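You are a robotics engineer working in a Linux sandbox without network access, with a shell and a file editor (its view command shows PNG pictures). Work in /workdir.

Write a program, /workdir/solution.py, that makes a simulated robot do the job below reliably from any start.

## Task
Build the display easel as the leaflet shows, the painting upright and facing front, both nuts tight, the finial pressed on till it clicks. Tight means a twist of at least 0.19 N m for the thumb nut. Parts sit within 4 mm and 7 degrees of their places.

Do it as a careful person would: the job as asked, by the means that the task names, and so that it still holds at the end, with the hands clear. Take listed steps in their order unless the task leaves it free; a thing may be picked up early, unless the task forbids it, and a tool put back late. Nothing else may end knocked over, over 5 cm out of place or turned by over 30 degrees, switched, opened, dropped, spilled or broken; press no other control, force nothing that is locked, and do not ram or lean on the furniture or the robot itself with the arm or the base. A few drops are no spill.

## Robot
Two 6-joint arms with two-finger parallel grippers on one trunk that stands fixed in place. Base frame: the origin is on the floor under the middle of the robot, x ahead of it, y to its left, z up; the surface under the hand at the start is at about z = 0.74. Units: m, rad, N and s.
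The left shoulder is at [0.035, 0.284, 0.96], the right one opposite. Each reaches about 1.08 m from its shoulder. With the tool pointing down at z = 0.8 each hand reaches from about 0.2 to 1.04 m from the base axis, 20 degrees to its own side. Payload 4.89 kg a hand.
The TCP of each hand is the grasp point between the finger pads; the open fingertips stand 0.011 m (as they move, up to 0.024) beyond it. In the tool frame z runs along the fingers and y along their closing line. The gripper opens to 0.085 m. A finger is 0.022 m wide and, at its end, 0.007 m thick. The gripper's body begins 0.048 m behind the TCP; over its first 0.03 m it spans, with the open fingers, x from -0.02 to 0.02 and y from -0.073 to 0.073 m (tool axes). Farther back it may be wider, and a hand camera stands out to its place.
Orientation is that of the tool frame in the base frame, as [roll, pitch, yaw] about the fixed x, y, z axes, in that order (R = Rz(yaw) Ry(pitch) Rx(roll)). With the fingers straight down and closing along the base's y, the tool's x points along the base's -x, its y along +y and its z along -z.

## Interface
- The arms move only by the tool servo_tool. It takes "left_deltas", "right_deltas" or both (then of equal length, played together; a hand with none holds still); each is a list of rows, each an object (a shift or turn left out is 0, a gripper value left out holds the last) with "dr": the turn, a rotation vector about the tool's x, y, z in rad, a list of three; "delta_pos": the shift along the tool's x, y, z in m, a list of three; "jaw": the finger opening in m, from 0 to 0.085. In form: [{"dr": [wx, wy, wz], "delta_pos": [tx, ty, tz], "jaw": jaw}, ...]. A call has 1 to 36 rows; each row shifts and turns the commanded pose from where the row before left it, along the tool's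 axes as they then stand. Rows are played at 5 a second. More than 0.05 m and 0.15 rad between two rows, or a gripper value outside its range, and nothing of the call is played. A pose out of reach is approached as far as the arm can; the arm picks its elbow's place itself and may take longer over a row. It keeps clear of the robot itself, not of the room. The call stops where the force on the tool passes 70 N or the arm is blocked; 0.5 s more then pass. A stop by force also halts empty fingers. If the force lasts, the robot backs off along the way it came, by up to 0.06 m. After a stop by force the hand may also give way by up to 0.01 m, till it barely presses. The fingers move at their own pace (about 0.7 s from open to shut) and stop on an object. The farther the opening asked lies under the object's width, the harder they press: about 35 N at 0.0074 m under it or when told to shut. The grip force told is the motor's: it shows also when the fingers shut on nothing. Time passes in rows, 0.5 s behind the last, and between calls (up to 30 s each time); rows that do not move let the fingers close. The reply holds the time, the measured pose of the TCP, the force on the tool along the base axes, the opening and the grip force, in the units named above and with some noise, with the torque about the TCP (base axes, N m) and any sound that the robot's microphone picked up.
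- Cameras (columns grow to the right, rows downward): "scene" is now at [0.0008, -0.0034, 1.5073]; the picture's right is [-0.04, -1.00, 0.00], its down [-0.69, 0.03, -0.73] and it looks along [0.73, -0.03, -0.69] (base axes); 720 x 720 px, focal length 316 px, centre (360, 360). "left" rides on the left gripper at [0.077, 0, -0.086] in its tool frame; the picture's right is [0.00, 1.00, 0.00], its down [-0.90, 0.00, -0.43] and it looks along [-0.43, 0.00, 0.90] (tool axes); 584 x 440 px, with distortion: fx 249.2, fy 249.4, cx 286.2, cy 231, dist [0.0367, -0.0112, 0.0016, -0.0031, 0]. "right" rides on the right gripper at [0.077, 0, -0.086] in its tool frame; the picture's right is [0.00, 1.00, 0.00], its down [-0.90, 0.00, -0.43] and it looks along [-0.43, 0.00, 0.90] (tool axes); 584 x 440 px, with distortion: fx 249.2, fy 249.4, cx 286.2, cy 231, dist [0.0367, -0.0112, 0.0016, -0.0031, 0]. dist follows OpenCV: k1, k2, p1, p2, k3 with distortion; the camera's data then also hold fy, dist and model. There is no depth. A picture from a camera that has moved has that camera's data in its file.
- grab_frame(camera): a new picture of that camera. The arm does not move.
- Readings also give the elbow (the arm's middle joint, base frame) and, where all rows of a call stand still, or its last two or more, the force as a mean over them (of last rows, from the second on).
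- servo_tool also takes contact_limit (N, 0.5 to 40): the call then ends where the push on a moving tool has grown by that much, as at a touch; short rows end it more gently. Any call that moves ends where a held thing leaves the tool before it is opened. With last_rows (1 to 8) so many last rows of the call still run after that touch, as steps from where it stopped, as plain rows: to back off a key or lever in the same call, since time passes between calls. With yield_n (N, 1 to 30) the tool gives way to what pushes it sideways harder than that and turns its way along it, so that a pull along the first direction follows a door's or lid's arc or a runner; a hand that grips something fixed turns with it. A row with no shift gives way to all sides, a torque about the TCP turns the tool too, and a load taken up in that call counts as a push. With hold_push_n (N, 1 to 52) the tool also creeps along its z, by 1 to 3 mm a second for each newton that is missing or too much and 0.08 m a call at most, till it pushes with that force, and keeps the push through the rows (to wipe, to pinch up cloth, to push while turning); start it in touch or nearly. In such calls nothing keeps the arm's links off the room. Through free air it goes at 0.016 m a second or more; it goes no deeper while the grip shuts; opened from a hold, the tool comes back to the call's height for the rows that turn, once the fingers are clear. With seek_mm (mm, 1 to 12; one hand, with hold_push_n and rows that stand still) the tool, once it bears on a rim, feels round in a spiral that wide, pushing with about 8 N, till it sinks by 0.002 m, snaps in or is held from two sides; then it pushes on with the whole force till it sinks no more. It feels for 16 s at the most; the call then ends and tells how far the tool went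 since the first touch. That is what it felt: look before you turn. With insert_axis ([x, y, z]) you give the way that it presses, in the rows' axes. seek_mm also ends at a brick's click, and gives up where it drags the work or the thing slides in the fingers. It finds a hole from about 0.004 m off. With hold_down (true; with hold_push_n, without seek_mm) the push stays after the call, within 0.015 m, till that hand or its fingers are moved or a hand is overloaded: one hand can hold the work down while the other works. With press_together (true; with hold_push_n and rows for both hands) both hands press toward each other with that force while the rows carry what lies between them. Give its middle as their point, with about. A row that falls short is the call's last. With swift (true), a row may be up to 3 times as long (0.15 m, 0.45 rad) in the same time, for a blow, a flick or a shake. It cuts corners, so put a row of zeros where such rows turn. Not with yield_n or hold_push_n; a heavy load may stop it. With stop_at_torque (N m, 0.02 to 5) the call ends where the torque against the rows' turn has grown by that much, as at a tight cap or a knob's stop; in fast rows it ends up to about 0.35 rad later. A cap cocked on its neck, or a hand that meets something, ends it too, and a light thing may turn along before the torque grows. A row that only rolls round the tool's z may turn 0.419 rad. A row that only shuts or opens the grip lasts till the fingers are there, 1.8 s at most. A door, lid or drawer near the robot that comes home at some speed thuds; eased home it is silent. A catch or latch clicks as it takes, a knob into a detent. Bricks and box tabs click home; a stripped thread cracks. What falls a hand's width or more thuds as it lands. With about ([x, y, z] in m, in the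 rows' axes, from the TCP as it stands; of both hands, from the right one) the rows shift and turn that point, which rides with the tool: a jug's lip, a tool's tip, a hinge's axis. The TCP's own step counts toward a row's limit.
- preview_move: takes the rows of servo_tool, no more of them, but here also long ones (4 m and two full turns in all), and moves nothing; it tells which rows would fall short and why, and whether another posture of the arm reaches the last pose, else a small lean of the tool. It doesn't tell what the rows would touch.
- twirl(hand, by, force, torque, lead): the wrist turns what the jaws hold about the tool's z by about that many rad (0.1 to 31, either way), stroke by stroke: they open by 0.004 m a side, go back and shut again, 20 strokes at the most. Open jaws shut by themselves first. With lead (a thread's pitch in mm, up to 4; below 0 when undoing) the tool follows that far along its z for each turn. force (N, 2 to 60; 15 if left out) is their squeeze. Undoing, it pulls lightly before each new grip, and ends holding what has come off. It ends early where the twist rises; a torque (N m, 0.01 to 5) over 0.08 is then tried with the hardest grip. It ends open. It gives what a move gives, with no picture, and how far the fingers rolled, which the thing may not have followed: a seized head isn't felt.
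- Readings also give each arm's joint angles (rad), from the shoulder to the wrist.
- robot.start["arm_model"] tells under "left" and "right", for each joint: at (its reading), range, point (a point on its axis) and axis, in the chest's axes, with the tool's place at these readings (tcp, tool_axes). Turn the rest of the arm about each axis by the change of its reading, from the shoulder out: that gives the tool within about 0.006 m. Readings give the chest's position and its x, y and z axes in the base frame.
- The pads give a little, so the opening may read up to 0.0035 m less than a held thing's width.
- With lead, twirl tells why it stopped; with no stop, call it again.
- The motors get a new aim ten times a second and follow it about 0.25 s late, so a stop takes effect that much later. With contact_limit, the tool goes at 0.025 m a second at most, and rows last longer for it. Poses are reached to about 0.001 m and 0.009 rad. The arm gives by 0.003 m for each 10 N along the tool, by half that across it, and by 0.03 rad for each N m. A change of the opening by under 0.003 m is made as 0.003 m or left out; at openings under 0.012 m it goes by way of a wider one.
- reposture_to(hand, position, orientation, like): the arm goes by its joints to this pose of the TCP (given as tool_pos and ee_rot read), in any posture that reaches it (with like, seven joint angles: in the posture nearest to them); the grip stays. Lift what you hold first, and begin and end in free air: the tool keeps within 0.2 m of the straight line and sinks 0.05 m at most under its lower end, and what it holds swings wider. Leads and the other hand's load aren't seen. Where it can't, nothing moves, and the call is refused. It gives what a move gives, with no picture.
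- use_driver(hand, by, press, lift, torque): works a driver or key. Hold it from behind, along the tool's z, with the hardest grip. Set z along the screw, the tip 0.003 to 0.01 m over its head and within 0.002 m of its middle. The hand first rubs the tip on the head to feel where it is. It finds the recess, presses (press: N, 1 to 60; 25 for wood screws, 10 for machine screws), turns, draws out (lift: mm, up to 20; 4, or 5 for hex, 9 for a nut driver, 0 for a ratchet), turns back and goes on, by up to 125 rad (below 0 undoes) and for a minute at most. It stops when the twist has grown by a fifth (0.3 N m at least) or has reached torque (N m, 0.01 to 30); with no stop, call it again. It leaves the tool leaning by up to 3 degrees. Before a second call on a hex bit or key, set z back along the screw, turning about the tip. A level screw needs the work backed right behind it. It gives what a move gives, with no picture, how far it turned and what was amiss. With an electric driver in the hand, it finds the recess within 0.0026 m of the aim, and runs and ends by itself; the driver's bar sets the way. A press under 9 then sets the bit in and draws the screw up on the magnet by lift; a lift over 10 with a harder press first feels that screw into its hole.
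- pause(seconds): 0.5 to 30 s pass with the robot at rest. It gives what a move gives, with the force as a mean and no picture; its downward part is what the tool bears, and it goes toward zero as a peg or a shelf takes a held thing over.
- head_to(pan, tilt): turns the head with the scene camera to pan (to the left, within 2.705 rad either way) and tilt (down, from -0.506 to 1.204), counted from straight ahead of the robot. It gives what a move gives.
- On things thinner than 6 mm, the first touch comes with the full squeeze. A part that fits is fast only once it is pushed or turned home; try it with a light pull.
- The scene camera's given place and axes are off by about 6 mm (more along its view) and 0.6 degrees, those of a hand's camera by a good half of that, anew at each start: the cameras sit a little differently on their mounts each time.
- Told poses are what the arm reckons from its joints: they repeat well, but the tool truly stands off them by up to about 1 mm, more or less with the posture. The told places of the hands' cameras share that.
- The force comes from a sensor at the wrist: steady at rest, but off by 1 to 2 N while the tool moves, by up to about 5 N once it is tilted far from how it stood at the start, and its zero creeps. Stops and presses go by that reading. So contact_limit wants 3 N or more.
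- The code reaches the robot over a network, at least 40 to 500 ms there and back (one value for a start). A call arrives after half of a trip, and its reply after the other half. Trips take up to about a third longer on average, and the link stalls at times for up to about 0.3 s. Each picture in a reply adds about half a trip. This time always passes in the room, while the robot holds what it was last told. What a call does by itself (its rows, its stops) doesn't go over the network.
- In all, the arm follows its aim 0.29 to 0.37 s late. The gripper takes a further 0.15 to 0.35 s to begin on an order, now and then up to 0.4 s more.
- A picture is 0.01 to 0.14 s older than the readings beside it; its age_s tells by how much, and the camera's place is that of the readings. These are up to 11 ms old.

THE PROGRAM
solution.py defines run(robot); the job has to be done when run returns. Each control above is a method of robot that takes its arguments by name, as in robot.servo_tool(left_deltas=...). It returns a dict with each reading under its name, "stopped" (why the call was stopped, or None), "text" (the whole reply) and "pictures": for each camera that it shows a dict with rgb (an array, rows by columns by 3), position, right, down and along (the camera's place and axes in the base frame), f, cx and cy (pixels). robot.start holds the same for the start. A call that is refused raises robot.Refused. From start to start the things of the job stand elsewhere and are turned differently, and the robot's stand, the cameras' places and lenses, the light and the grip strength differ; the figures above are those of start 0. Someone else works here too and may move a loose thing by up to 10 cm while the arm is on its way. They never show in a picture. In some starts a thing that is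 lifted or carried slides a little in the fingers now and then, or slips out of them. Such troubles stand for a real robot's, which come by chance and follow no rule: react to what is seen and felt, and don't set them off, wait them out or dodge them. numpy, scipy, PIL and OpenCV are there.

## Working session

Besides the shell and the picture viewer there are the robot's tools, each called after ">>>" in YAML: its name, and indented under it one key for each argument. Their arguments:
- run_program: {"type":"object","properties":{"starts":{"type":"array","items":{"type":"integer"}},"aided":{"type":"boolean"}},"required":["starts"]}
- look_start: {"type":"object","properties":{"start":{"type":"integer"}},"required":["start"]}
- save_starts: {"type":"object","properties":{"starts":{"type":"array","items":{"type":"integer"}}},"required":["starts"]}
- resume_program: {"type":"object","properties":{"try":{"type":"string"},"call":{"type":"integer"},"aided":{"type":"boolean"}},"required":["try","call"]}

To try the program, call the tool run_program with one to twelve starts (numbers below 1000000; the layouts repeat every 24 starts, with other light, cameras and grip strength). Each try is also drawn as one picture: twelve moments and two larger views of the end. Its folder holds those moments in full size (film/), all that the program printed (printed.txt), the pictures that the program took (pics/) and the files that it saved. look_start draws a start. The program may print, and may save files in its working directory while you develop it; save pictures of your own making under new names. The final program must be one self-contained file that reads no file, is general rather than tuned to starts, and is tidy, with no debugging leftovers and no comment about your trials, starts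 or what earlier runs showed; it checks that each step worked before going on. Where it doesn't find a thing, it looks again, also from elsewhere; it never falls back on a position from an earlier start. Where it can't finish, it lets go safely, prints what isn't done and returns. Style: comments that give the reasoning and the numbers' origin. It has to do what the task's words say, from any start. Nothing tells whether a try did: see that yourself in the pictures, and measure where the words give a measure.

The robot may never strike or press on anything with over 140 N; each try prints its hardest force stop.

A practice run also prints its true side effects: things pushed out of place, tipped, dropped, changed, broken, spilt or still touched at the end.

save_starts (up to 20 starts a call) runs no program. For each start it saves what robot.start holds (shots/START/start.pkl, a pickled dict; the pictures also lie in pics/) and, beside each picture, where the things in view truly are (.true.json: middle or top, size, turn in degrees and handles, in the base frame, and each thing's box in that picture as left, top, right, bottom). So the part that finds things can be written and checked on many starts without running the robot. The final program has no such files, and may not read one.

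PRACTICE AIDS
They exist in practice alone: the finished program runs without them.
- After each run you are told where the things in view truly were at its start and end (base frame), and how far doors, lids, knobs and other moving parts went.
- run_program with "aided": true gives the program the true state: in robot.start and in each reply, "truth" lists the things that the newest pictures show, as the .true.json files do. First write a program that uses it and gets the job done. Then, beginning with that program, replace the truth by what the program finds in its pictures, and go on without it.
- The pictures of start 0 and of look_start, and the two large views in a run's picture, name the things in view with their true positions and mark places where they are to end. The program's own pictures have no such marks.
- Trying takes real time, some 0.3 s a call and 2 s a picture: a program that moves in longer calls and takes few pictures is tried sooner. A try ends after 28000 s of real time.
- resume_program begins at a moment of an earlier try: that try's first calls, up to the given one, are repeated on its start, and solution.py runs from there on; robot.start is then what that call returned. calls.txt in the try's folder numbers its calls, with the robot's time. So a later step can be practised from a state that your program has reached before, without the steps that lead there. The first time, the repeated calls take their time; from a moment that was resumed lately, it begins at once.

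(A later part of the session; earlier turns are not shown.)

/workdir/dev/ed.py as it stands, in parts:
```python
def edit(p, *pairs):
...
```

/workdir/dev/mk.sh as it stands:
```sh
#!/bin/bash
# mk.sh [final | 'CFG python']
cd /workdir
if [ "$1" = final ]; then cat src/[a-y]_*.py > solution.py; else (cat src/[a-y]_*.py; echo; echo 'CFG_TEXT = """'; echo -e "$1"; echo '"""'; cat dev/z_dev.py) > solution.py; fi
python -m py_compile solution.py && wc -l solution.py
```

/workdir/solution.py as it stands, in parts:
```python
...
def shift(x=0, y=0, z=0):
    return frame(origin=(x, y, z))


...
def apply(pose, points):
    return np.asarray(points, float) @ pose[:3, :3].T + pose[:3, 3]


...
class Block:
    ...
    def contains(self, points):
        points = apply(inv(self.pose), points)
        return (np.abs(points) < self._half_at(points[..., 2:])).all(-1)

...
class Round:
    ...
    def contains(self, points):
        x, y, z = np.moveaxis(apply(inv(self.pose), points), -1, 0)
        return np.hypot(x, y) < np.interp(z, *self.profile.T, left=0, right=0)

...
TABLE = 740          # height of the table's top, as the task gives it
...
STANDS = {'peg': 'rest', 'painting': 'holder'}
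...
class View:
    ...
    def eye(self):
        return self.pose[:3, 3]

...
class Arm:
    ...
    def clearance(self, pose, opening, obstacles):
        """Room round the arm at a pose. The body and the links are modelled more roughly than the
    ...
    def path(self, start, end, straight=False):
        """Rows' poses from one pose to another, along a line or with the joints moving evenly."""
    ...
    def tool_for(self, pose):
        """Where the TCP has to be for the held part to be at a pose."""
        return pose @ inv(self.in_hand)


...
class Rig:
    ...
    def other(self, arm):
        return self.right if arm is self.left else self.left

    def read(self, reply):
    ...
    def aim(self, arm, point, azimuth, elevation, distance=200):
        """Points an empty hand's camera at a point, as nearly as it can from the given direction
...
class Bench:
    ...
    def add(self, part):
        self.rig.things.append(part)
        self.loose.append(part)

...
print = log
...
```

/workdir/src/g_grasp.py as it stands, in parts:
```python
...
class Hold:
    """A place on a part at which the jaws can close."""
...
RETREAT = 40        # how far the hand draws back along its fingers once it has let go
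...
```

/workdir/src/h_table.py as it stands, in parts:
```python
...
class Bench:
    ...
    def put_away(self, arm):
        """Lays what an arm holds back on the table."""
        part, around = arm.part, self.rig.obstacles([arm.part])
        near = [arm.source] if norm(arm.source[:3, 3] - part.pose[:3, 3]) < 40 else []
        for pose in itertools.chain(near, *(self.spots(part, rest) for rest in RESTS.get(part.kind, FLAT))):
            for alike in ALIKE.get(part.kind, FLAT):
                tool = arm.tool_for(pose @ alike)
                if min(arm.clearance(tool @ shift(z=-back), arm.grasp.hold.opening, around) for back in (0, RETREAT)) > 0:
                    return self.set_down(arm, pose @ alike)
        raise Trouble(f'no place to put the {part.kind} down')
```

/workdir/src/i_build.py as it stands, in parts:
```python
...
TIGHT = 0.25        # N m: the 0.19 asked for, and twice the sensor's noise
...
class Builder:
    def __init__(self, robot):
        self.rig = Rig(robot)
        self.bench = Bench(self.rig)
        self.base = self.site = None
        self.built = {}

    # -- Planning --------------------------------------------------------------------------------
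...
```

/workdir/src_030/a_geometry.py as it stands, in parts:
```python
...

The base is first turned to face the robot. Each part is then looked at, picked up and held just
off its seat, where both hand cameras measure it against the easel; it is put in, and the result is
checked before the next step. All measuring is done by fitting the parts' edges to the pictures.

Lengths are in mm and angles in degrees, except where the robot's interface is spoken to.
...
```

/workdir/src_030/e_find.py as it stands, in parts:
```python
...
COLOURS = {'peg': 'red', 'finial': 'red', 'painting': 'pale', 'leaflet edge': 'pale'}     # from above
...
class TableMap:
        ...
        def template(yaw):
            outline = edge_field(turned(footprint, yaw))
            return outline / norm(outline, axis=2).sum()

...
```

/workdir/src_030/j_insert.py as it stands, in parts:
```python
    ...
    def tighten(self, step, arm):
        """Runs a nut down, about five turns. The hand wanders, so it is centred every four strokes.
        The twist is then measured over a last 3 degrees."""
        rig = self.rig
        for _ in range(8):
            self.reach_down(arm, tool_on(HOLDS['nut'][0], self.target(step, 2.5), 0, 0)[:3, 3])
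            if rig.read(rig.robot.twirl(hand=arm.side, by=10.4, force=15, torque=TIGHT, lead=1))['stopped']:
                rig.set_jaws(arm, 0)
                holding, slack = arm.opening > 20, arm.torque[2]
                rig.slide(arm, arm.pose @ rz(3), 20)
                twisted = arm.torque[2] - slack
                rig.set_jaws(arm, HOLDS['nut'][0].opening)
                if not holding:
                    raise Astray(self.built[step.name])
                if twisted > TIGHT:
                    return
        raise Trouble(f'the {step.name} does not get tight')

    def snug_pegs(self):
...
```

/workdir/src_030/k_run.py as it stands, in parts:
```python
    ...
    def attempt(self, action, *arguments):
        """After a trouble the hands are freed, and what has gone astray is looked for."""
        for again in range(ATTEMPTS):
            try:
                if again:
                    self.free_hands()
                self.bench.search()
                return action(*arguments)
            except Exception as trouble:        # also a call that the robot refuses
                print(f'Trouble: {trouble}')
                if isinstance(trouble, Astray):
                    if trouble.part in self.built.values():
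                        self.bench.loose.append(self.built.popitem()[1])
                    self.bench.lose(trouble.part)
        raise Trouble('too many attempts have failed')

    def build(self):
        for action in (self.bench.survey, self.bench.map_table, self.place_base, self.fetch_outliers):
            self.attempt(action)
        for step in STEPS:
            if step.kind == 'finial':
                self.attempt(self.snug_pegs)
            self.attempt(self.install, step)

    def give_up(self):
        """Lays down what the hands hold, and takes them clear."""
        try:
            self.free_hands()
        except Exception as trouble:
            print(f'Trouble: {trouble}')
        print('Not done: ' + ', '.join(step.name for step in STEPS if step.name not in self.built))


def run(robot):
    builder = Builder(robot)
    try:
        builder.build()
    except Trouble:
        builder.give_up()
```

View /workdir/dev/a.png

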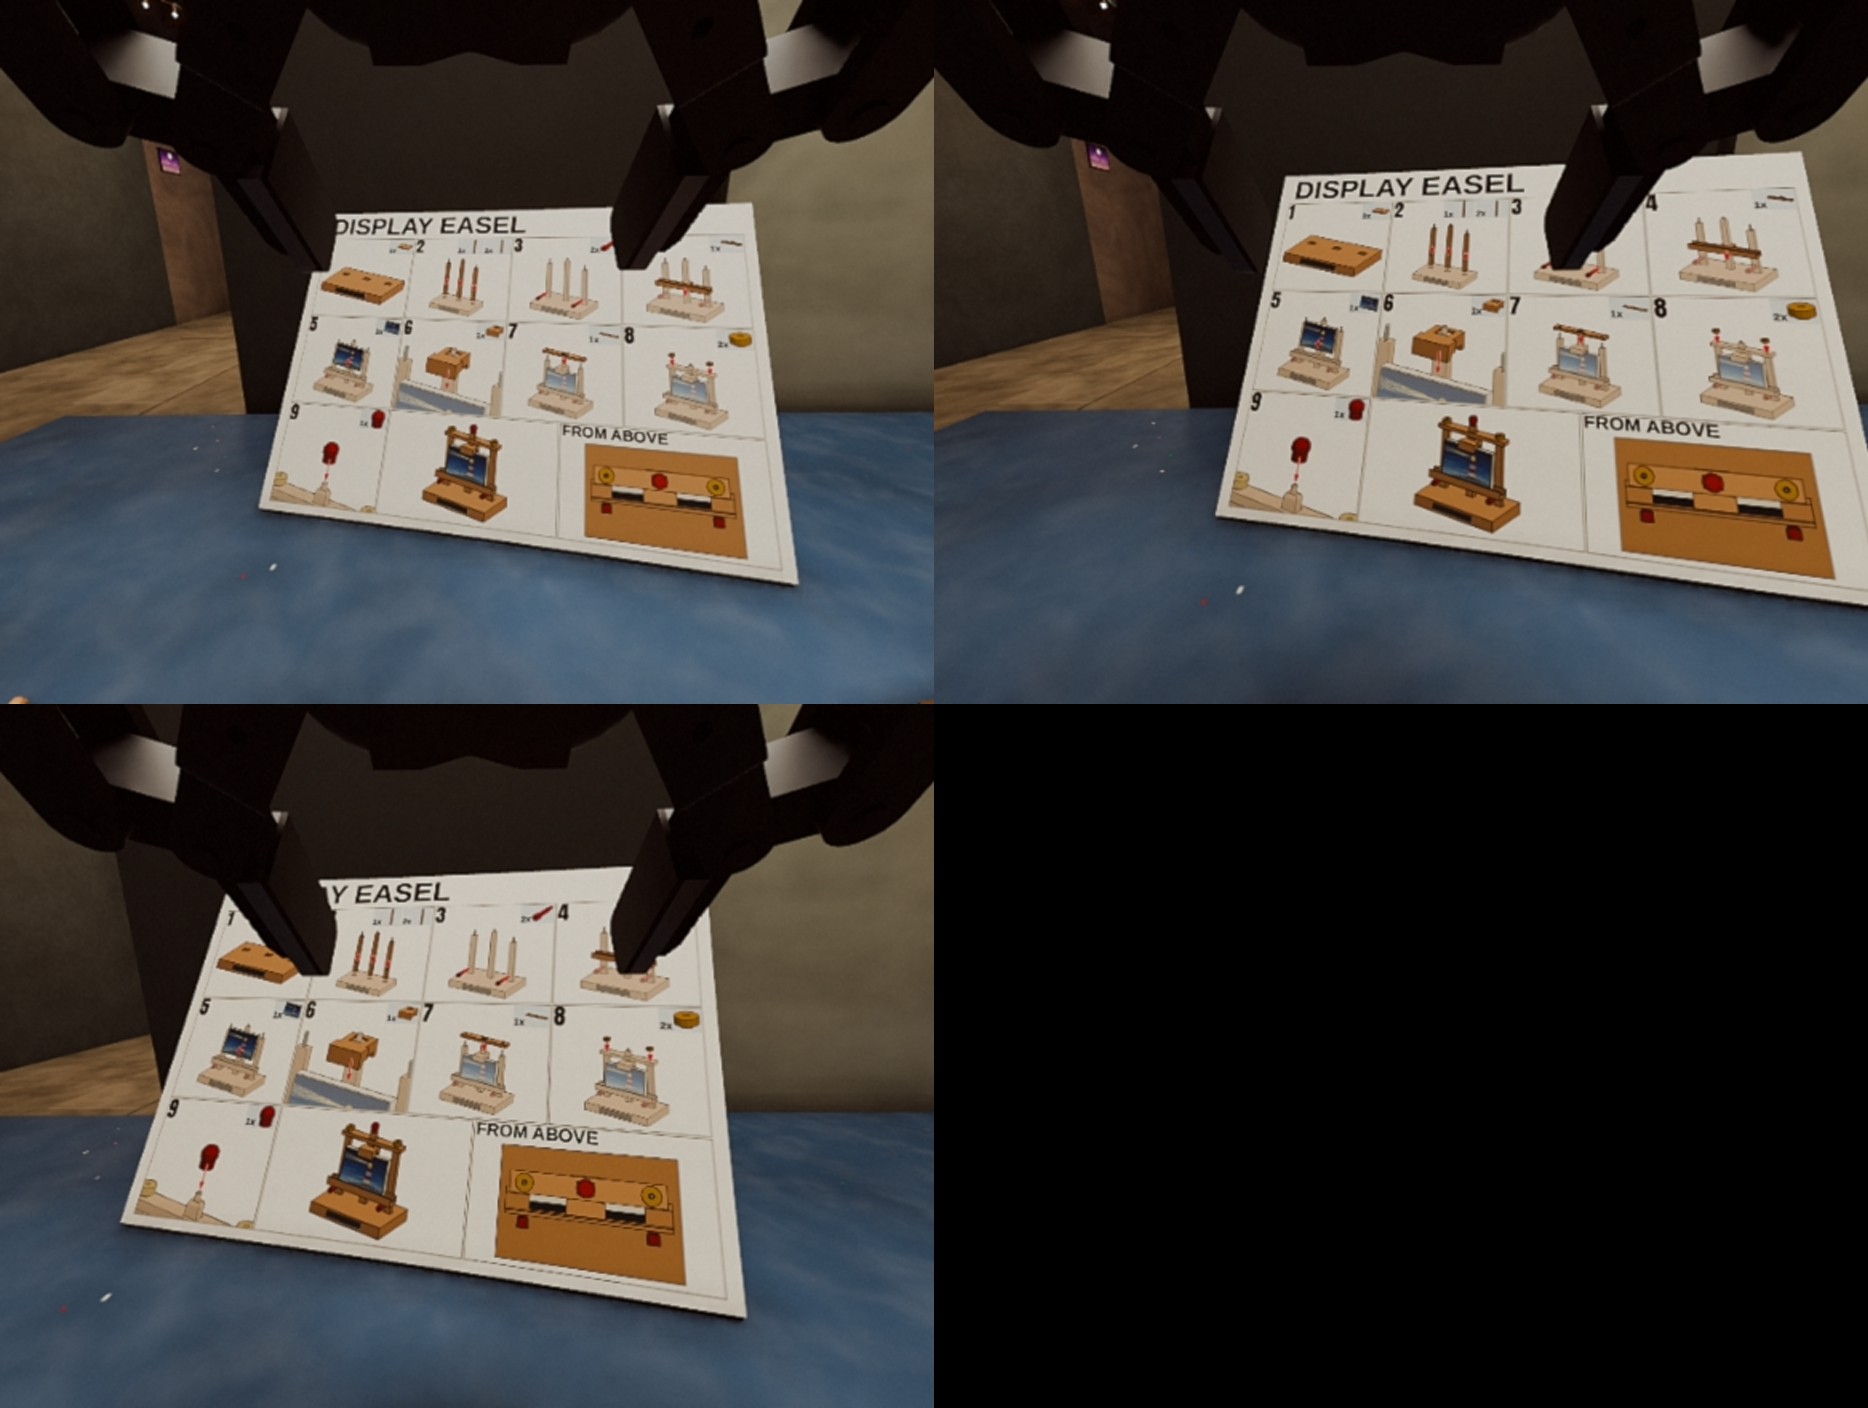

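```bash
cd /workdir; export OMP_NUM_THREADS=1 OPENBLAS_NUM_THREADS=1
cat > /tmp/e1.py <<'E'
import sys; sys.path.insert(0,'/workdir/dev')
from ed import edit
edit('/workdir/src/a_geometry.py',
("""The base is first turned to face the robot. Each part is then looked at, picked up and held just
off its seat, where both hand cameras measure it against the easel; it is put in, and the result is
checked before the next step. All measuring is done by fitting the parts' edges to the pictures.
""","""The base is first slid to where both hands reach it, facing the robot. In the leaflet's order, each
part is then looked at, picked up and held just off its seat, where both hand cameras measure it
against the easel; it is put in, and the result is checked before the next step. A part that has been
moved or has slipped is searched for and fetched again. All measuring is done by fitting the parts'
edges to the pictures.
"""))
edit('/workdir/src/i_build.py',
("""        self.built = {}
""","""        self.built = {}         # the parts on the easel, by the names of their steps
        self.finished = set()   # those steps whose parts are also checked and fast
"""))
edit('/workdir/src/j_insert.py',
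("""                if twisted > TIGHT:
                    return
""","""                if twisted > TIGHT:
                    print(f'The {step.name} is tight at {twisted:.2f} N m')
                    return
"""))
edit('/workdir/src/k_run.py',
("""            self.attempt(self.install, step)
""","""            self.attempt(self.install, step)
            self.finished.add(step.name)
        print('The finial has clicked, and the easel is built')
"""),
("if step.name not in self.built))","if step.name not in self.finished))"),
("""    except Trouble:
        builder.give_up()""","""    except Exception as trouble:
        print(f'Giving up: {trouble}')
        builder.give_up()"""))
E
python /tmp/e1.py; dev/mk.sh final; awk 'length>120 {print FILENAME": "FNR": "$0}' src/*.py; grep -n -i -E '#.*(start|trial|tries|run|earlier)|""".*(start|trial|tries|run|earlier)' solution.py; python -m pyflakes solution.py 2>&1 | head
```

```text
2020 solution.py
src/e_find.py: 101:         scores = np.array([sum(cv2.filter2D(layer, -1, kernel) for layer, kernel in zip(layers, cv2.split(template(yaw))))
src/e_find.py: 125:         sunk = np.any([points[:, 2] < TABLE] + [other.shape.contains(apply(inv(other.pose), points)) for other in known], 0)
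src/e_find.py: 129:         return sunk.mean() < 0.1 and (part.kind in STANDS or not afloat) and (red > 0.4) == (COLOURS.get(part.kind) == 'red')
src/g_grasp.py: 50:            + [Hold((0, 0, 7), 25.5, 5.5, across, tilts=range(-60, 61, 15), cost=1, direct=False) for across in (0, 45, 90)],
src/h_table.py: 327:                 if min(arm.clearance(tool @ shift(z=-back), arm.grasp.hold.opening, around) for back in (0, RETREAT)) > 0:
src/i_build.py: 95:             return sum(1 if thing in self.bench.loose and thing.kind not in STANDS else 100 for thing in things), len(way)
src/i_build.py: 214:         views += filter(None, (rig.aim(eye, point, -eye.sign * azimuth, elevation) for azimuth, elevation in step.looks))
214:            # From one cone to the next, the outline runs along the rim between them.
330:# The arms' geometry. Lengths and joint ranges are those of robot.start['arm_model']; the right
871:    """Fractions of a move that starts and ends softly."""
981:        """Runs the TCP through some poses, one a row. Tells whether it got through unstopped.
1733:        """A level frame midway between the uprights, its x running from one to the other."""
1767:        """Tries the held part at a close-fitting hole: as measured, then a little to each side."""
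1826:        """The nut slips 4 mm onto the stud. One long turn then has to start the thread, since the
1861:        """Runs a nut down, about five turns. The hand wanders, so it is centred every four strokes.
python3.13: No module named pyflakes
```

```bash
cd /workdir; export OMP_NUM_THREADS=1 OPENBLAS_NUM_THREADS=1
cat > /tmp/e1.py <<'E'
import sys; sys.path.insert(0,'/workdir/dev')
from ed import edit
edit('/workdir/src/e_find.py',
("""        scores = np.array([sum(cv2.filter2D(layer, -1, kernel) for layer, kernel in zip(layers, cv2.split(template(yaw))))
                           for yaw in yaws]) * (allowed & self.on_table)
""","""        scores = np.array([sum(cv2.filter2D(layer, -1, kernel) for layer, kernel in zip(layers, kernels))
                           for kernels in map(cv2.split, map(template, yaws))]) * (allowed & self.on_table)
"""),
("""        sunk = np.any([points[:, 2] < TABLE] + [other.shape.contains(apply(inv(other.pose), points)) for other in known], 0)
""","""        inside = [other.shape.contains(apply(inv(other.pose), points)) for other in known]
        sunk = np.any([points[:, 2] < TABLE, *inside], 0)
"""),
("""        return sunk.mean() < 0.1 and (part.kind in STANDS or not afloat) and (red > 0.4) == (COLOURS.get(part.kind) == 'red')
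""","""        return (sunk.mean() < 0.1 and (part.kind in STANDS or not afloat)
                and (red > 0.4) == (COLOURS.get(part.kind) == 'red'))
"""))
edit('/workdir/src/g_grasp.py',
("""           + [Hold((0, 0, 7), 25.5, 5.5, across, tilts=range(-60, 61, 15), cost=1, direct=False) for across in (0, 45, 90)],
""","""           + [Hold((0, 0, 7), 25.5, 5.5, across, tilts=range(-60, 61, 15), cost=1, direct=False)
              for across in (0, 45, 90)],
"""))
edit('/workdir/src/h_table.py',
("""                tool = arm.tool_for(pose @ alike)
                if min(arm.clearance(tool @ shift(z=-back), arm.grasp.hold.opening, around) for back in (0, RETREAT)) > 0:
""","""                tools = [arm.tool_for(pose @ alike) @ shift(z=-back) for back in (0, RETREAT)]
                if all(arm.clearance(tool, arm.grasp.hold.opening, around) > 0 for tool in tools):
"""))
edit('/workdir/src/i_build.py',
("""            return sum(1 if thing in self.bench.loose and thing.kind not in STANDS else 100 for thing in things), len(way)
""","""            stays = sum(thing not in self.bench.loose or thing.kind in STANDS for thing in things)
            return stays, len(things), len(way)
"""),
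("""        views += filter(None, (rig.aim(eye, point, -eye.sign * azimuth, elevation) for azimuth, elevation in step.looks))
""","""        for azimuth, elevation in step.looks:
            views += filter(None, [rig.aim(eye, point, -eye.sign * azimuth, elevation)])
"""))
E
python /tmp/e1.py; dev/mk.sh final; awk 'length>120 {print FILENAME": "FNR": "$0}' src/*.py
python - <<'E'
import ast,re
s=open('/workdir/solution.py').read(); t=ast.parse(s)
names=set()
for n in ast.walk(t):
    if isinstance(n,(ast.FunctionDef,ast.ClassDef)): names.add(n.name)
    if isinstance(n,ast.Name) and isinstance(n.ctx,ast.Store): names.add(n.id)
    if isinstance(n,ast.Attribute) and isinstance(n.ctx,ast.Store): names.add(n.attr)
print([n for n in sorted(names) if len(re.findall(r'\b'+n+r'\b',s))<2])
E
cd dev; (timeout 300 python mock.py 8 9 10 11 12 13 > /tmp/m1.txt 2>&1 &); timeout 300 python mock.py 15 16 17 19 20 | cut -c1-250; sleep 25; cut -c1-250 /tmp/m1.txt; sed -n 1,12p sv.py
```

```text
2025 solution.py
['__add__', 'put_in_finial', 'put_in_ledge', 'put_in_nut', 'put_in_painting', 'put_in_peg', 'put_in_rail', 'run']
15 [710.  20.] rai*:r1,87,0 bas*:r0,86,35 bas*:l0,-66,35 upr:l0,-6,-12 mas:l0,0,-12 upr:l0,-1,-12 peg:r0,25,30 peg:r0,25,30 led:r1,41,0 pai:r1,89,0,l15 cla:r0,-232,10 rai:r1,90,0 nut:l0,2,0 nut:l1,-22,0 fin:l0,-3,0 sim 726 cpu 29
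16 [710.  20.] cla*:r0,87,10 bas*:r0,-5,35 led:r0,-7,10 upr:l0,3,-12 mas:l0,11,-12 upr:l0,-6,-12 peg:r0,-7,30 peg:r0,-7,30 led:r1,90,0 pai:r1,-255,0,l8 cla:r0,0,10 rai:r1,16,0 nut:l0,-4,0 nut:l0,-19,0 fin:l0,23,0 sim 711 cpu 26
17 [710.  20.] upr*:l0,1,-12 bas*:r0,-86,35 nut:l4,2,15 upr:l0,0,-12 mas:l0,-9,-12 upr:l0,8,-12 peg:r0,-3,30 peg:r0,-3,30 led:r0,82,0 pai:r1,-259,0,l8 cla:r0,-76,10 rai:r1,90,0 nut:l0,0,0 nut:l3,32,0 fin:l3,-14,0 sim 712 cpu 30
19 [690. -10.] upr*:l0,-4,-6 cla*:r0,-194,10 bas*:l0,-83,35 upr:l0,0,-12 mas:l0,-3,-12 upr:l0,2,-12 peg:r0,-6,30 peg:r0,-6,30 led:r0,67,0 pai:r1,-254,0 cla:r0,0,10 rai:r1,-269,0 nut:l0,3,0 nut:l0,13,0 fin:l0,16,0 sim 708 cpu 27
20 [700.  10.] led*:r1,82,0 bas*:l0,-3,35 mas:l0,3,6 nut:l4,-4,30 upr:l0,11,-12 mas:l0,0,-12 upr:l0,-4,-6 peg:r0,35,30 peg:r0,35,30 led:r1,90,0 pai:r0,-92,0,l22 cla:r0,-95,-55 (-20,0,30) rai:r1,-269,0 nut:l0,7,0 nut:l0,0,0 fin:l0,-5,0 sim 735 cpu 28
8 [710.  20.] bas*:l0,78,35 upr:l0,0,-6 mas:l0,-8,-12 upr:l0,3,-12 peg:r0,-21,30 peg:r0,-21,30 led:r0,6,0 pai:r1,-250,0,l15 cla:r0,-17,10 rai:r1,-66,0 nut:l0,-2,0 nut:l0,-8,0 fin:l0,3,0 sim 680 cpu 26
9 [710.  20.] led*:r1,-86,0 bas*:l0,-88,35 upr:l0,0,-12 mas:l0,7,-12 upr:l0,-1,0 upr:l0,0,-12 peg:r0,3,30 peg:r0,2,30 led:r1,-120,0 pai:r1,88,0,l8 cla:r0,-65,5 rai:r1,51,0 nut:l0,11,0 nut:l0,2,0 fin:l3,63,0 sim 701 cpu 27
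10 [710.  20.] cla*:r0,18,10 bas*:l0,-3,35 upr:l0,-31,0 upr:l0,0,-12 mas:l0,3,-12 upr:l0,0,0 upr:l0,0,-12 peg:r0,-4,30 peg:r0,-4,30 led:r0,86,0 pai:r1,84,0,l22 cla:r0,0,15 rai:r1,86,0 nut:l0,8,0 nut:l3,39,0 fin:l3,-0,20 sim 720 cpu 29
11 [720.  40.] cla*:r0,-240,10 bas*:l0,-6,35 upr:l0,13,12 upr:l0,-4,-12 mas:l0,-3,-12 upr:r0,0,-12 (10,0,120) (0,-10,120) peg:r0,-3,30 peg:r0,-3,30 led:r1,87,0 pai:r1,-242,0,l15 cla:r0,0,10 rai:r1,-265,0 nut:l0,-8,0 nut:l3,-22,0 fin:l0,7,0 sim 720 cp
12 [720.  40.] bas*:l0,-2,35 upr:l0,0,-12 mas:l0,-2,-12 upr:l0,-3,0 upr:l0,0,-12 peg:r0,-7,30 peg:r0,-7,30 led:r0,0,0 pai:r1,-253,0,l8 cla:r1,39,5 rai:r0,3,0 nut:l0,-1,0 nut:l0,-6,0 fin:l0,1,10 sim 694 cpu 24
13 [710.  20.] bas*:r0,-258,35 upr:l0,2,-12 mas:l0,0,-12 upr:l0,-10,-12 peg:r0,-9,30 peg:r0,-9,30 led:r1,-269,0 pai:r0,-92,0 cla:l2,-63,40 rai:r1,-268,0 nut:l0,10,0 nut:l0,-1,0 fin:l1,-11,10 sim 652 cpu 21
from dv import *
from mock import Mock
import warnings; warnings.filterwarnings("ignore")
runs=[os.path.basename(r) for r in sorted(glob.glob('/workdir/runs/02[46]_*'))] if len(sys.argv)<4 else sys.argv[3:]
for run in runs[int(sys.argv[1])::int(sys.argv[2])]:
    seed=int(run.split('start')[1])%24
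    end=pickle.load(open(f'/workdir/runs/{run}/s_survey.pkl','rb'))['call']
    V=[loadv(run,os.path.basename(f)[:-4]) for f in sorted(glob.glob(f'/workdir/runs/{run}/v*.pkl')) if int(os.path.basename(f)[1:4])<=end][:11 if '026' in run else 9]
    b=Builder(Mock(seed)); t=time.time()
    b.rig.view=lambda c,p=None: [v for v in V[:3] if v.camera==c][0]
    b.bench.look_round=lambda *a: V[3:]
    b.bench.survey(); T=trueparts(seed); out=[]; tm=TableMap(b.bench.first_views)
```

```bash
cd /workdir/dev; export OMP_NUM_THREADS=1 OPENBLAS_NUM_THREADS=1; timeout 400 python sv.py 0 1 026_start44 026_start39 | cut -c1-250; cd ..; dev/mk.sh final; rm -rf src_032; cp -r src src_032
```

```text
026_start44 11 missing [] leaflet True [] 53s
026_start39 11 missing [] leaflet True [] 44s
2025 solution.py
```

>>> run_program:
  starts: [101,102,103,104,105,106,107,108,109,110,111,112]
  aided: false

```text
start 101: the simulator could not run this start; take another

start 102: the simulator could not run this start; take another

start 103: the program ran to its end; ended at 2836 s after 860 calls; force stops 0; side effects: none; picture: runs/032_start103/film.png
truly, at the start (base frame, m): easel base middle [0.845, 0.078, 0.756], turned -3.0 degrees; easel upright middle [0.913, 0.237, 0.747], turned -99.0 degrees; easel upright middle [0.858, 0.299, 0.747], turned -94.0 degrees; easel mast middle [0.846, 0.359, 0.747], turned -83.0 degrees; ledge peg middle [0.916, -0.173, 0.751], turned -90.0 degrees; ledge peg middle [0.916, -0.221, 0.751], turned -90.0 degrees; easel ledge middle [0.746, -0.381, 0.751], turned 95.0 degrees; lighthouse painting middle [1.023, -0.122, 0.797], turned -83.0 degrees; canvas clamp middle [0.812, -0.162, 0.752], turned -12.0 degrees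; easel top rail middle [0.839, -0.354, 0.746], turned 102.0 degrees; thumb nut middle [0.818, 0.417, 0.747], turned 57.0 degrees; thumb nut middle [0.869, 0.473, 0.747], turned -145.0 degrees; mast finial middle [1.033, 0.388, 0.754], turned -112.0 degrees; peg rest middle [0.911, -0.198, 0.745], turned -90.0 degrees
truly, at the end (base frame, m): easel base middle [0.743, 0.009, 0.756], turned -90.0 degrees; easel upright middle [0.766, 0.094, 0.858], turned -90.0 degrees; easel upright middle [0.767, -0.076, 0.858], turned -90.0 degrees; easel mast middle [0.767, 0.008, 0.867], turned -90.0 degrees; ledge peg middle [0.74, 0.094, 0.798], turned -91.0 degrees; ledge peg middle [0.741, -0.076, 0.798], turned -92.0 degrees; easel ledge middle [0.754, 0.008, 0.815], turned -90.0 degrees; lighthouse painting middle [0.745, 0.006, 0.865], turned -90.0 degrees; canvas clamp middle [0.756, 0.008, 0.92], turned -90.0 degrees; easel top rail middle [0.765, 0.008, 0.951], turned 90.0 degrees; thumb nut middle [0.766, -0.076, 0.964], turned 117.0 degrees; thumb nut middle [0.765, 0.094, 0.964], turned -85.0 degrees; mast finial middle [0.829, 0.239, 0.752], turned -167.0 degrees
Trouble: the mast is not where it should be
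The left nut is tight at 0.34 N m
The right nut is tight at 0.26 N m
Trouble: the finial is not where it should be
Trouble: the finial is nowhere to be seen
Trouble: the finial is nowhere to be seen
Trouble: the finial is nowhere to be seen
Trouble: the finial is nowhere to be seen
Trouble: the finial is nowhere to be seen
Giving up: too many attempts have failed
Not done: finial

start 104: the simulator could not run this start; take another

start 105: the simulator could not run this start; take another

start 106: the simulator could not run this start; take another

start 107: the simulator could not run this start; take another

start 108: the simulator could not run this start; take another

start 109: the program did not end by itself; ended at 37 s after 18 calls; force stops 0; side effects: none; picture: runs/032_start109/film.png
truly, at the start (base frame, m): easel base middle [0.825, -0.008, 0.756], turned -78.0 degrees; easel upright middle [0.799, 0.172, 0.747], turned -88.0 degrees; easel upright middle [0.839, 0.243, 0.747], turned -100.0 degrees; easel mast middle [0.829, 0.305, 0.747], turned -90.0 degrees; ledge peg middle [0.875, -0.344, 0.751], turned -99.0 degrees; ledge peg middle [0.868, -0.391, 0.751], turned -99.0 degrees; easel ledge middle [0.727, -0.308, 0.751], turned -89.0 degrees; lighthouse painting middle [0.943, -0.239, 0.797], turned -92.0 degrees; canvas clamp middle [1.004, 0.079, 0.752], turned -63.0 degrees; easel top rail middle [0.792, -0.303, 0.746], turned -88.0 degrees; thumb nut middle [0.676, 0.345, 0.747], turned -110.0 degrees; thumb nut middle [0.815, 0.358, 0.747], turned -121.0 degrees; mast finial middle [0.988, 0.276, 0.754], turned 64.0 degrees; peg rest middle [0.867, -0.367, 0.745], turned -99.0 degrees;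 canvas holder middle [0.943, -0.239, 0.752], turned -92.0 degrees
truly, at the end (base frame, m): easel base middle [0.825, -0.008, 0.756], turned -78.0 degrees; easel upright middle [0.799, 0.172, 0.747], turned -88.0 degrees; easel upright middle [0.839, 0.243, 0.747], turned -100.0 degrees; easel mast middle [0.829, 0.305, 0.747], turned -90.0 degrees; ledge peg middle [0.875, -0.344, 0.751], turned -99.0 degrees; ledge peg middle [0.868, -0.391, 0.751], turned -99.0 degrees; easel ledge middle [0.727, -0.308, 0.751], turned -89.0 degrees; lighthouse painting middle [0.943, -0.239, 0.797], turned -92.0 degrees; canvas clamp middle [1.004, 0.079, 0.752], turned -63.0 degrees; easel top rail middle [0.792, -0.303, 0.746], turned -88.0 degrees; thumb nut middle [0.676, 0.345, 0.747], turned -110.0 degrees; thumb nut middle [0.815, 0.358, 0.747], turned -121.0 degrees; mast finial middle [0.988, 0.276, 0.754], turned 64.0 degrees; peg rest middle [0.867, -0.367, 0.745], turned -99.0 degrees

start 110: the simulator could not run this start; take another

start 111: the simulator could not run this start; take another

start 112: the simulator could not run this start; take another
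```

```bash
cd /workdir; free -m; nproc; df -h /workdir /tmp | cat; du -sh runs; ls -la runs/032_*; cat runs/032_start109/printed.txt; tail -3 runs/032_start109/calls.txt; ps aux --sort=-rss | head -8 | cut -c1-200; cat /sys/fs/cgroup/memory.max /sys/fs/cgroup/memory.peak /sys/fs/cgroup/memory.events 2>/dev/null; dmesg 2>/dev/null | tail -5
```

```text
               total        used        free      shared  buff/cache   available
Mem:            3984         347        3636          13         235        3637
Swap:              0           0           0
2
Filesystem      Size  Used Avail Use% Mounted on
/dev/vda        252G  6.6G   75G   9% /
/dev/vda        252G  6.6G   75G   9% /
5.1G	runs
runs/032_start101:
total 120
drwxr-xr-x  4 agent agent   4096 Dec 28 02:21 .
drwxr-xr-x 83 agent agent   4096 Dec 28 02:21 ..
drwxr-xr-x  2 agent agent   4096 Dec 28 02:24 .link
drwxr-xr-x  2 agent agent   4096 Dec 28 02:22 pics
-rw-r--r--  1 agent agent      0 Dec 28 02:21 printed.txt
-rw-r--r--  1 agent agent 104415 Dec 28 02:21 solution.py

runs/032_start102:
total 120
drwxr-xr-x  4 agent agent   4096 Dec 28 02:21 .
drwxr-xr-x 83 agent agent   4096 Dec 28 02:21 ..
drwxr-xr-x  2 agent agent   4096 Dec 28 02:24 .link
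drwxr-xr-x  2 agent agent   4096 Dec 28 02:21 pics
-rw-r--r--  1 agent agent      0 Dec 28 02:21 printed.txt
-rw-r--r--  1 agent agent 104415 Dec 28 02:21 solution.py

runs/032_start103:
total 1196
drwxr-xr-x  4 agent agent    4096 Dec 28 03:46 .
drwxr-xr-x 83 agent agent    4096 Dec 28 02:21 ..
-rw-r--r--  1 agent agent   19930 Jan  1  1970 calls.txt
drwxr-xr-x  2 agent agent    4096 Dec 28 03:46 film
-rw-r--r--  1 agent agent 1055110 Jan  1  1970 film.png
drwxr-xr-x  2 agent agent   20480 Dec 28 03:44 pics
-rw-r--r--  1 agent agent     427 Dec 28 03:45 printed.txt
-rw-r--r--  1 agent agent  104415 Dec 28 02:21 solution.py

runs/032_start104:
total 120
drwxr-xr-x  4 agent agent   4096 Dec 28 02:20 .
drwxr-xr-x 83 agent agent   4096 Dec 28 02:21 ..
drwxr-xr-x  2 agent agent   4096 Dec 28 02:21 .link
drwxr-xr-x  2 agent agent   4096 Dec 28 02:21 pics
-rw-r--r--  1 agent agent      0 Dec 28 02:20 printed.txt
-rw-r--r--  1 agent agent 104415 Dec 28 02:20 solution.py

runs/032_start105:
total 120
drwxr-xr-x  4 agent agent   4096 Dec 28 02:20 .
drwxr-xr-x 83 agent agent   4096 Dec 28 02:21 ..
drwxr-xr-x  2 agent agent   4096 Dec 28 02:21 .link
drwxr-xr-x  2 agent agent   4096 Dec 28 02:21 pics
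-rw-r--r--  1 agent agent      0 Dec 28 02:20 printed.txt
-rw-r--r--  1 agent agent 104415 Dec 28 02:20 solution.py

runs/032_start106:
total 120
drwxr-xr-x  4 agent agent   4096 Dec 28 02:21 .
drwxr-xr-x 83 agent agent   4096 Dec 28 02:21 ..
drwxr-xr-x  2 agent agent   4096 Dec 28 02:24 .link
drwxr-xr-x  2 agent agent   4096 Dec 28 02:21 pics
-rw-r--r--  1 agent agent      0 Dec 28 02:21 printed.txt
-rw-r--r--  1 agent agent 104415 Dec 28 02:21 solution.py

runs/032_start107:
total 120
drwxr-xr-x  4 agent agent   4096 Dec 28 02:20 .
drwxr-xr-x 83 agent agent   4096 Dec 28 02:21 ..
drwxr-xr-x  2 agent agent   4096 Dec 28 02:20 .link
drwxr-xr-x  2 agent agent   4096 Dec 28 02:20 pics
-rw-r--r--  1 agent agent      0 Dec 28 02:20 printed.txt
-rw-r--r--  1 agent agent 104415 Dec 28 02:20 solution.py

runs/032_start108:
total 120
drwxr-xr-x  4 agent agent   4096 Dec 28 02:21 .
drwxr-xr-x 83 agent agent   4096 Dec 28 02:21 ..
drwxr-xr-x  2 agent agent   4096 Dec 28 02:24 .link
drwxr-xr-x  2 agent agent   4096 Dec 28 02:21 pics
-rw-r--r--  1 agent agent      0 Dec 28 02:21 printed.txt
-rw-r--r--  1 agent agent 104415 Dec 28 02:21 solution.py

runs/032_start109:
total 1024
drwxr-xr-x  4 agent agent   4096 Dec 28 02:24 .
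drwxr-xr-x 83 agent agent   4096 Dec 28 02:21 ..
-rw-r--r--  1 agent agent    365 Jan  1  1970 calls.txt
drwxr-xr-x  2 agent agent   4096 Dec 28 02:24 film
-rw-r--r--  1 agent agent 919805 Jan  1  1970 film.png
drwxr-xr-x  2 agent agent   4096 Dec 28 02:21 pics
-rw-r--r--  1 agent agent      0 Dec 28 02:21 printed.txt
-rw-r--r--  1 agent agent 104415 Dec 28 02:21 solution.py

runs/032_start110:
total 120
drwxr-xr-x  4 agent agent   4096 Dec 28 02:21 .
drwxr-xr-x 83 agent agent   4096 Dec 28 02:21 ..
drwxr-xr-x  2 agent agent   4096 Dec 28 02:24 .link
drwxr-xr-x  2 agent agent   4096 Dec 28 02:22 pics
-rw-r--r--  1 agent agent      0 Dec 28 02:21 printed.txt
-rw-r--r--  1 agent agent 104415 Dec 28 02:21 solution.py

runs/032_start111:
total 120
drwxr-xr-x  4 agent agent   4096 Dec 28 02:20 .
drwxr-xr-x 83 agent agent   4096 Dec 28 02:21 ..
drwxr-xr-x  2 agent agent   4096 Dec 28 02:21 .link
drwxr-xr-x  2 agent agent   4096 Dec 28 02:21 pics
-rw-r--r--  1 agent agent      0 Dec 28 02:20 printed.txt
-rw-r--r--  1 agent agent 104415 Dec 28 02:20 solution.py

runs/032_start112:
total 120
drwxr-xr-x  4 agent agent   4096 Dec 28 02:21 .
drwxr-xr-x 83 agent agent   4096 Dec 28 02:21 ..
drwxr-xr-x  2 agent agent   4096 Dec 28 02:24 .link
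drwxr-xr-x  2 agent agent   4096 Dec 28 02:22 pics
-rw-r--r--  1 agent agent      0 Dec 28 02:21 printed.txt
-rw-r--r--  1 agent agent 104415 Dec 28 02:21 solution.py
16 33.6 s servo_tool
17 33.6 s grab_frame
18 36.9 s servo_tool
USER       PID %CPU %MEM    VSZ   RSS TTY      STAT START   TIME COMMAND
root         1  0.3  0.3  66216 13780 ?        S<Ll Dec27   3:16 /process_api --firecracker-init --addr 0.0.0.0:2024 --max-ws-buffer-size 32768 --block-local-connections --log-vsock-port 5002 --contro
agent    30429  0.0  0.1   7112  4204 ?        R    03:47   0:00 ps aux --sort=-rss
agent    30430  0.0  0.0   7696  3276 ?        S    03:47   0:00 head -8
agent    30417  0.0  0.0   5996  3256 ?        S    03:47   0:00 bash /dev/fd/3
agent    30431  0.0  0.0   7696  3244 ?        S    03:47   0:00 cut -c1-200
agent      444  0.0  0.0   5996  3208 ?        Ss   Dec27   0:00 bash /dev/fd/3
```

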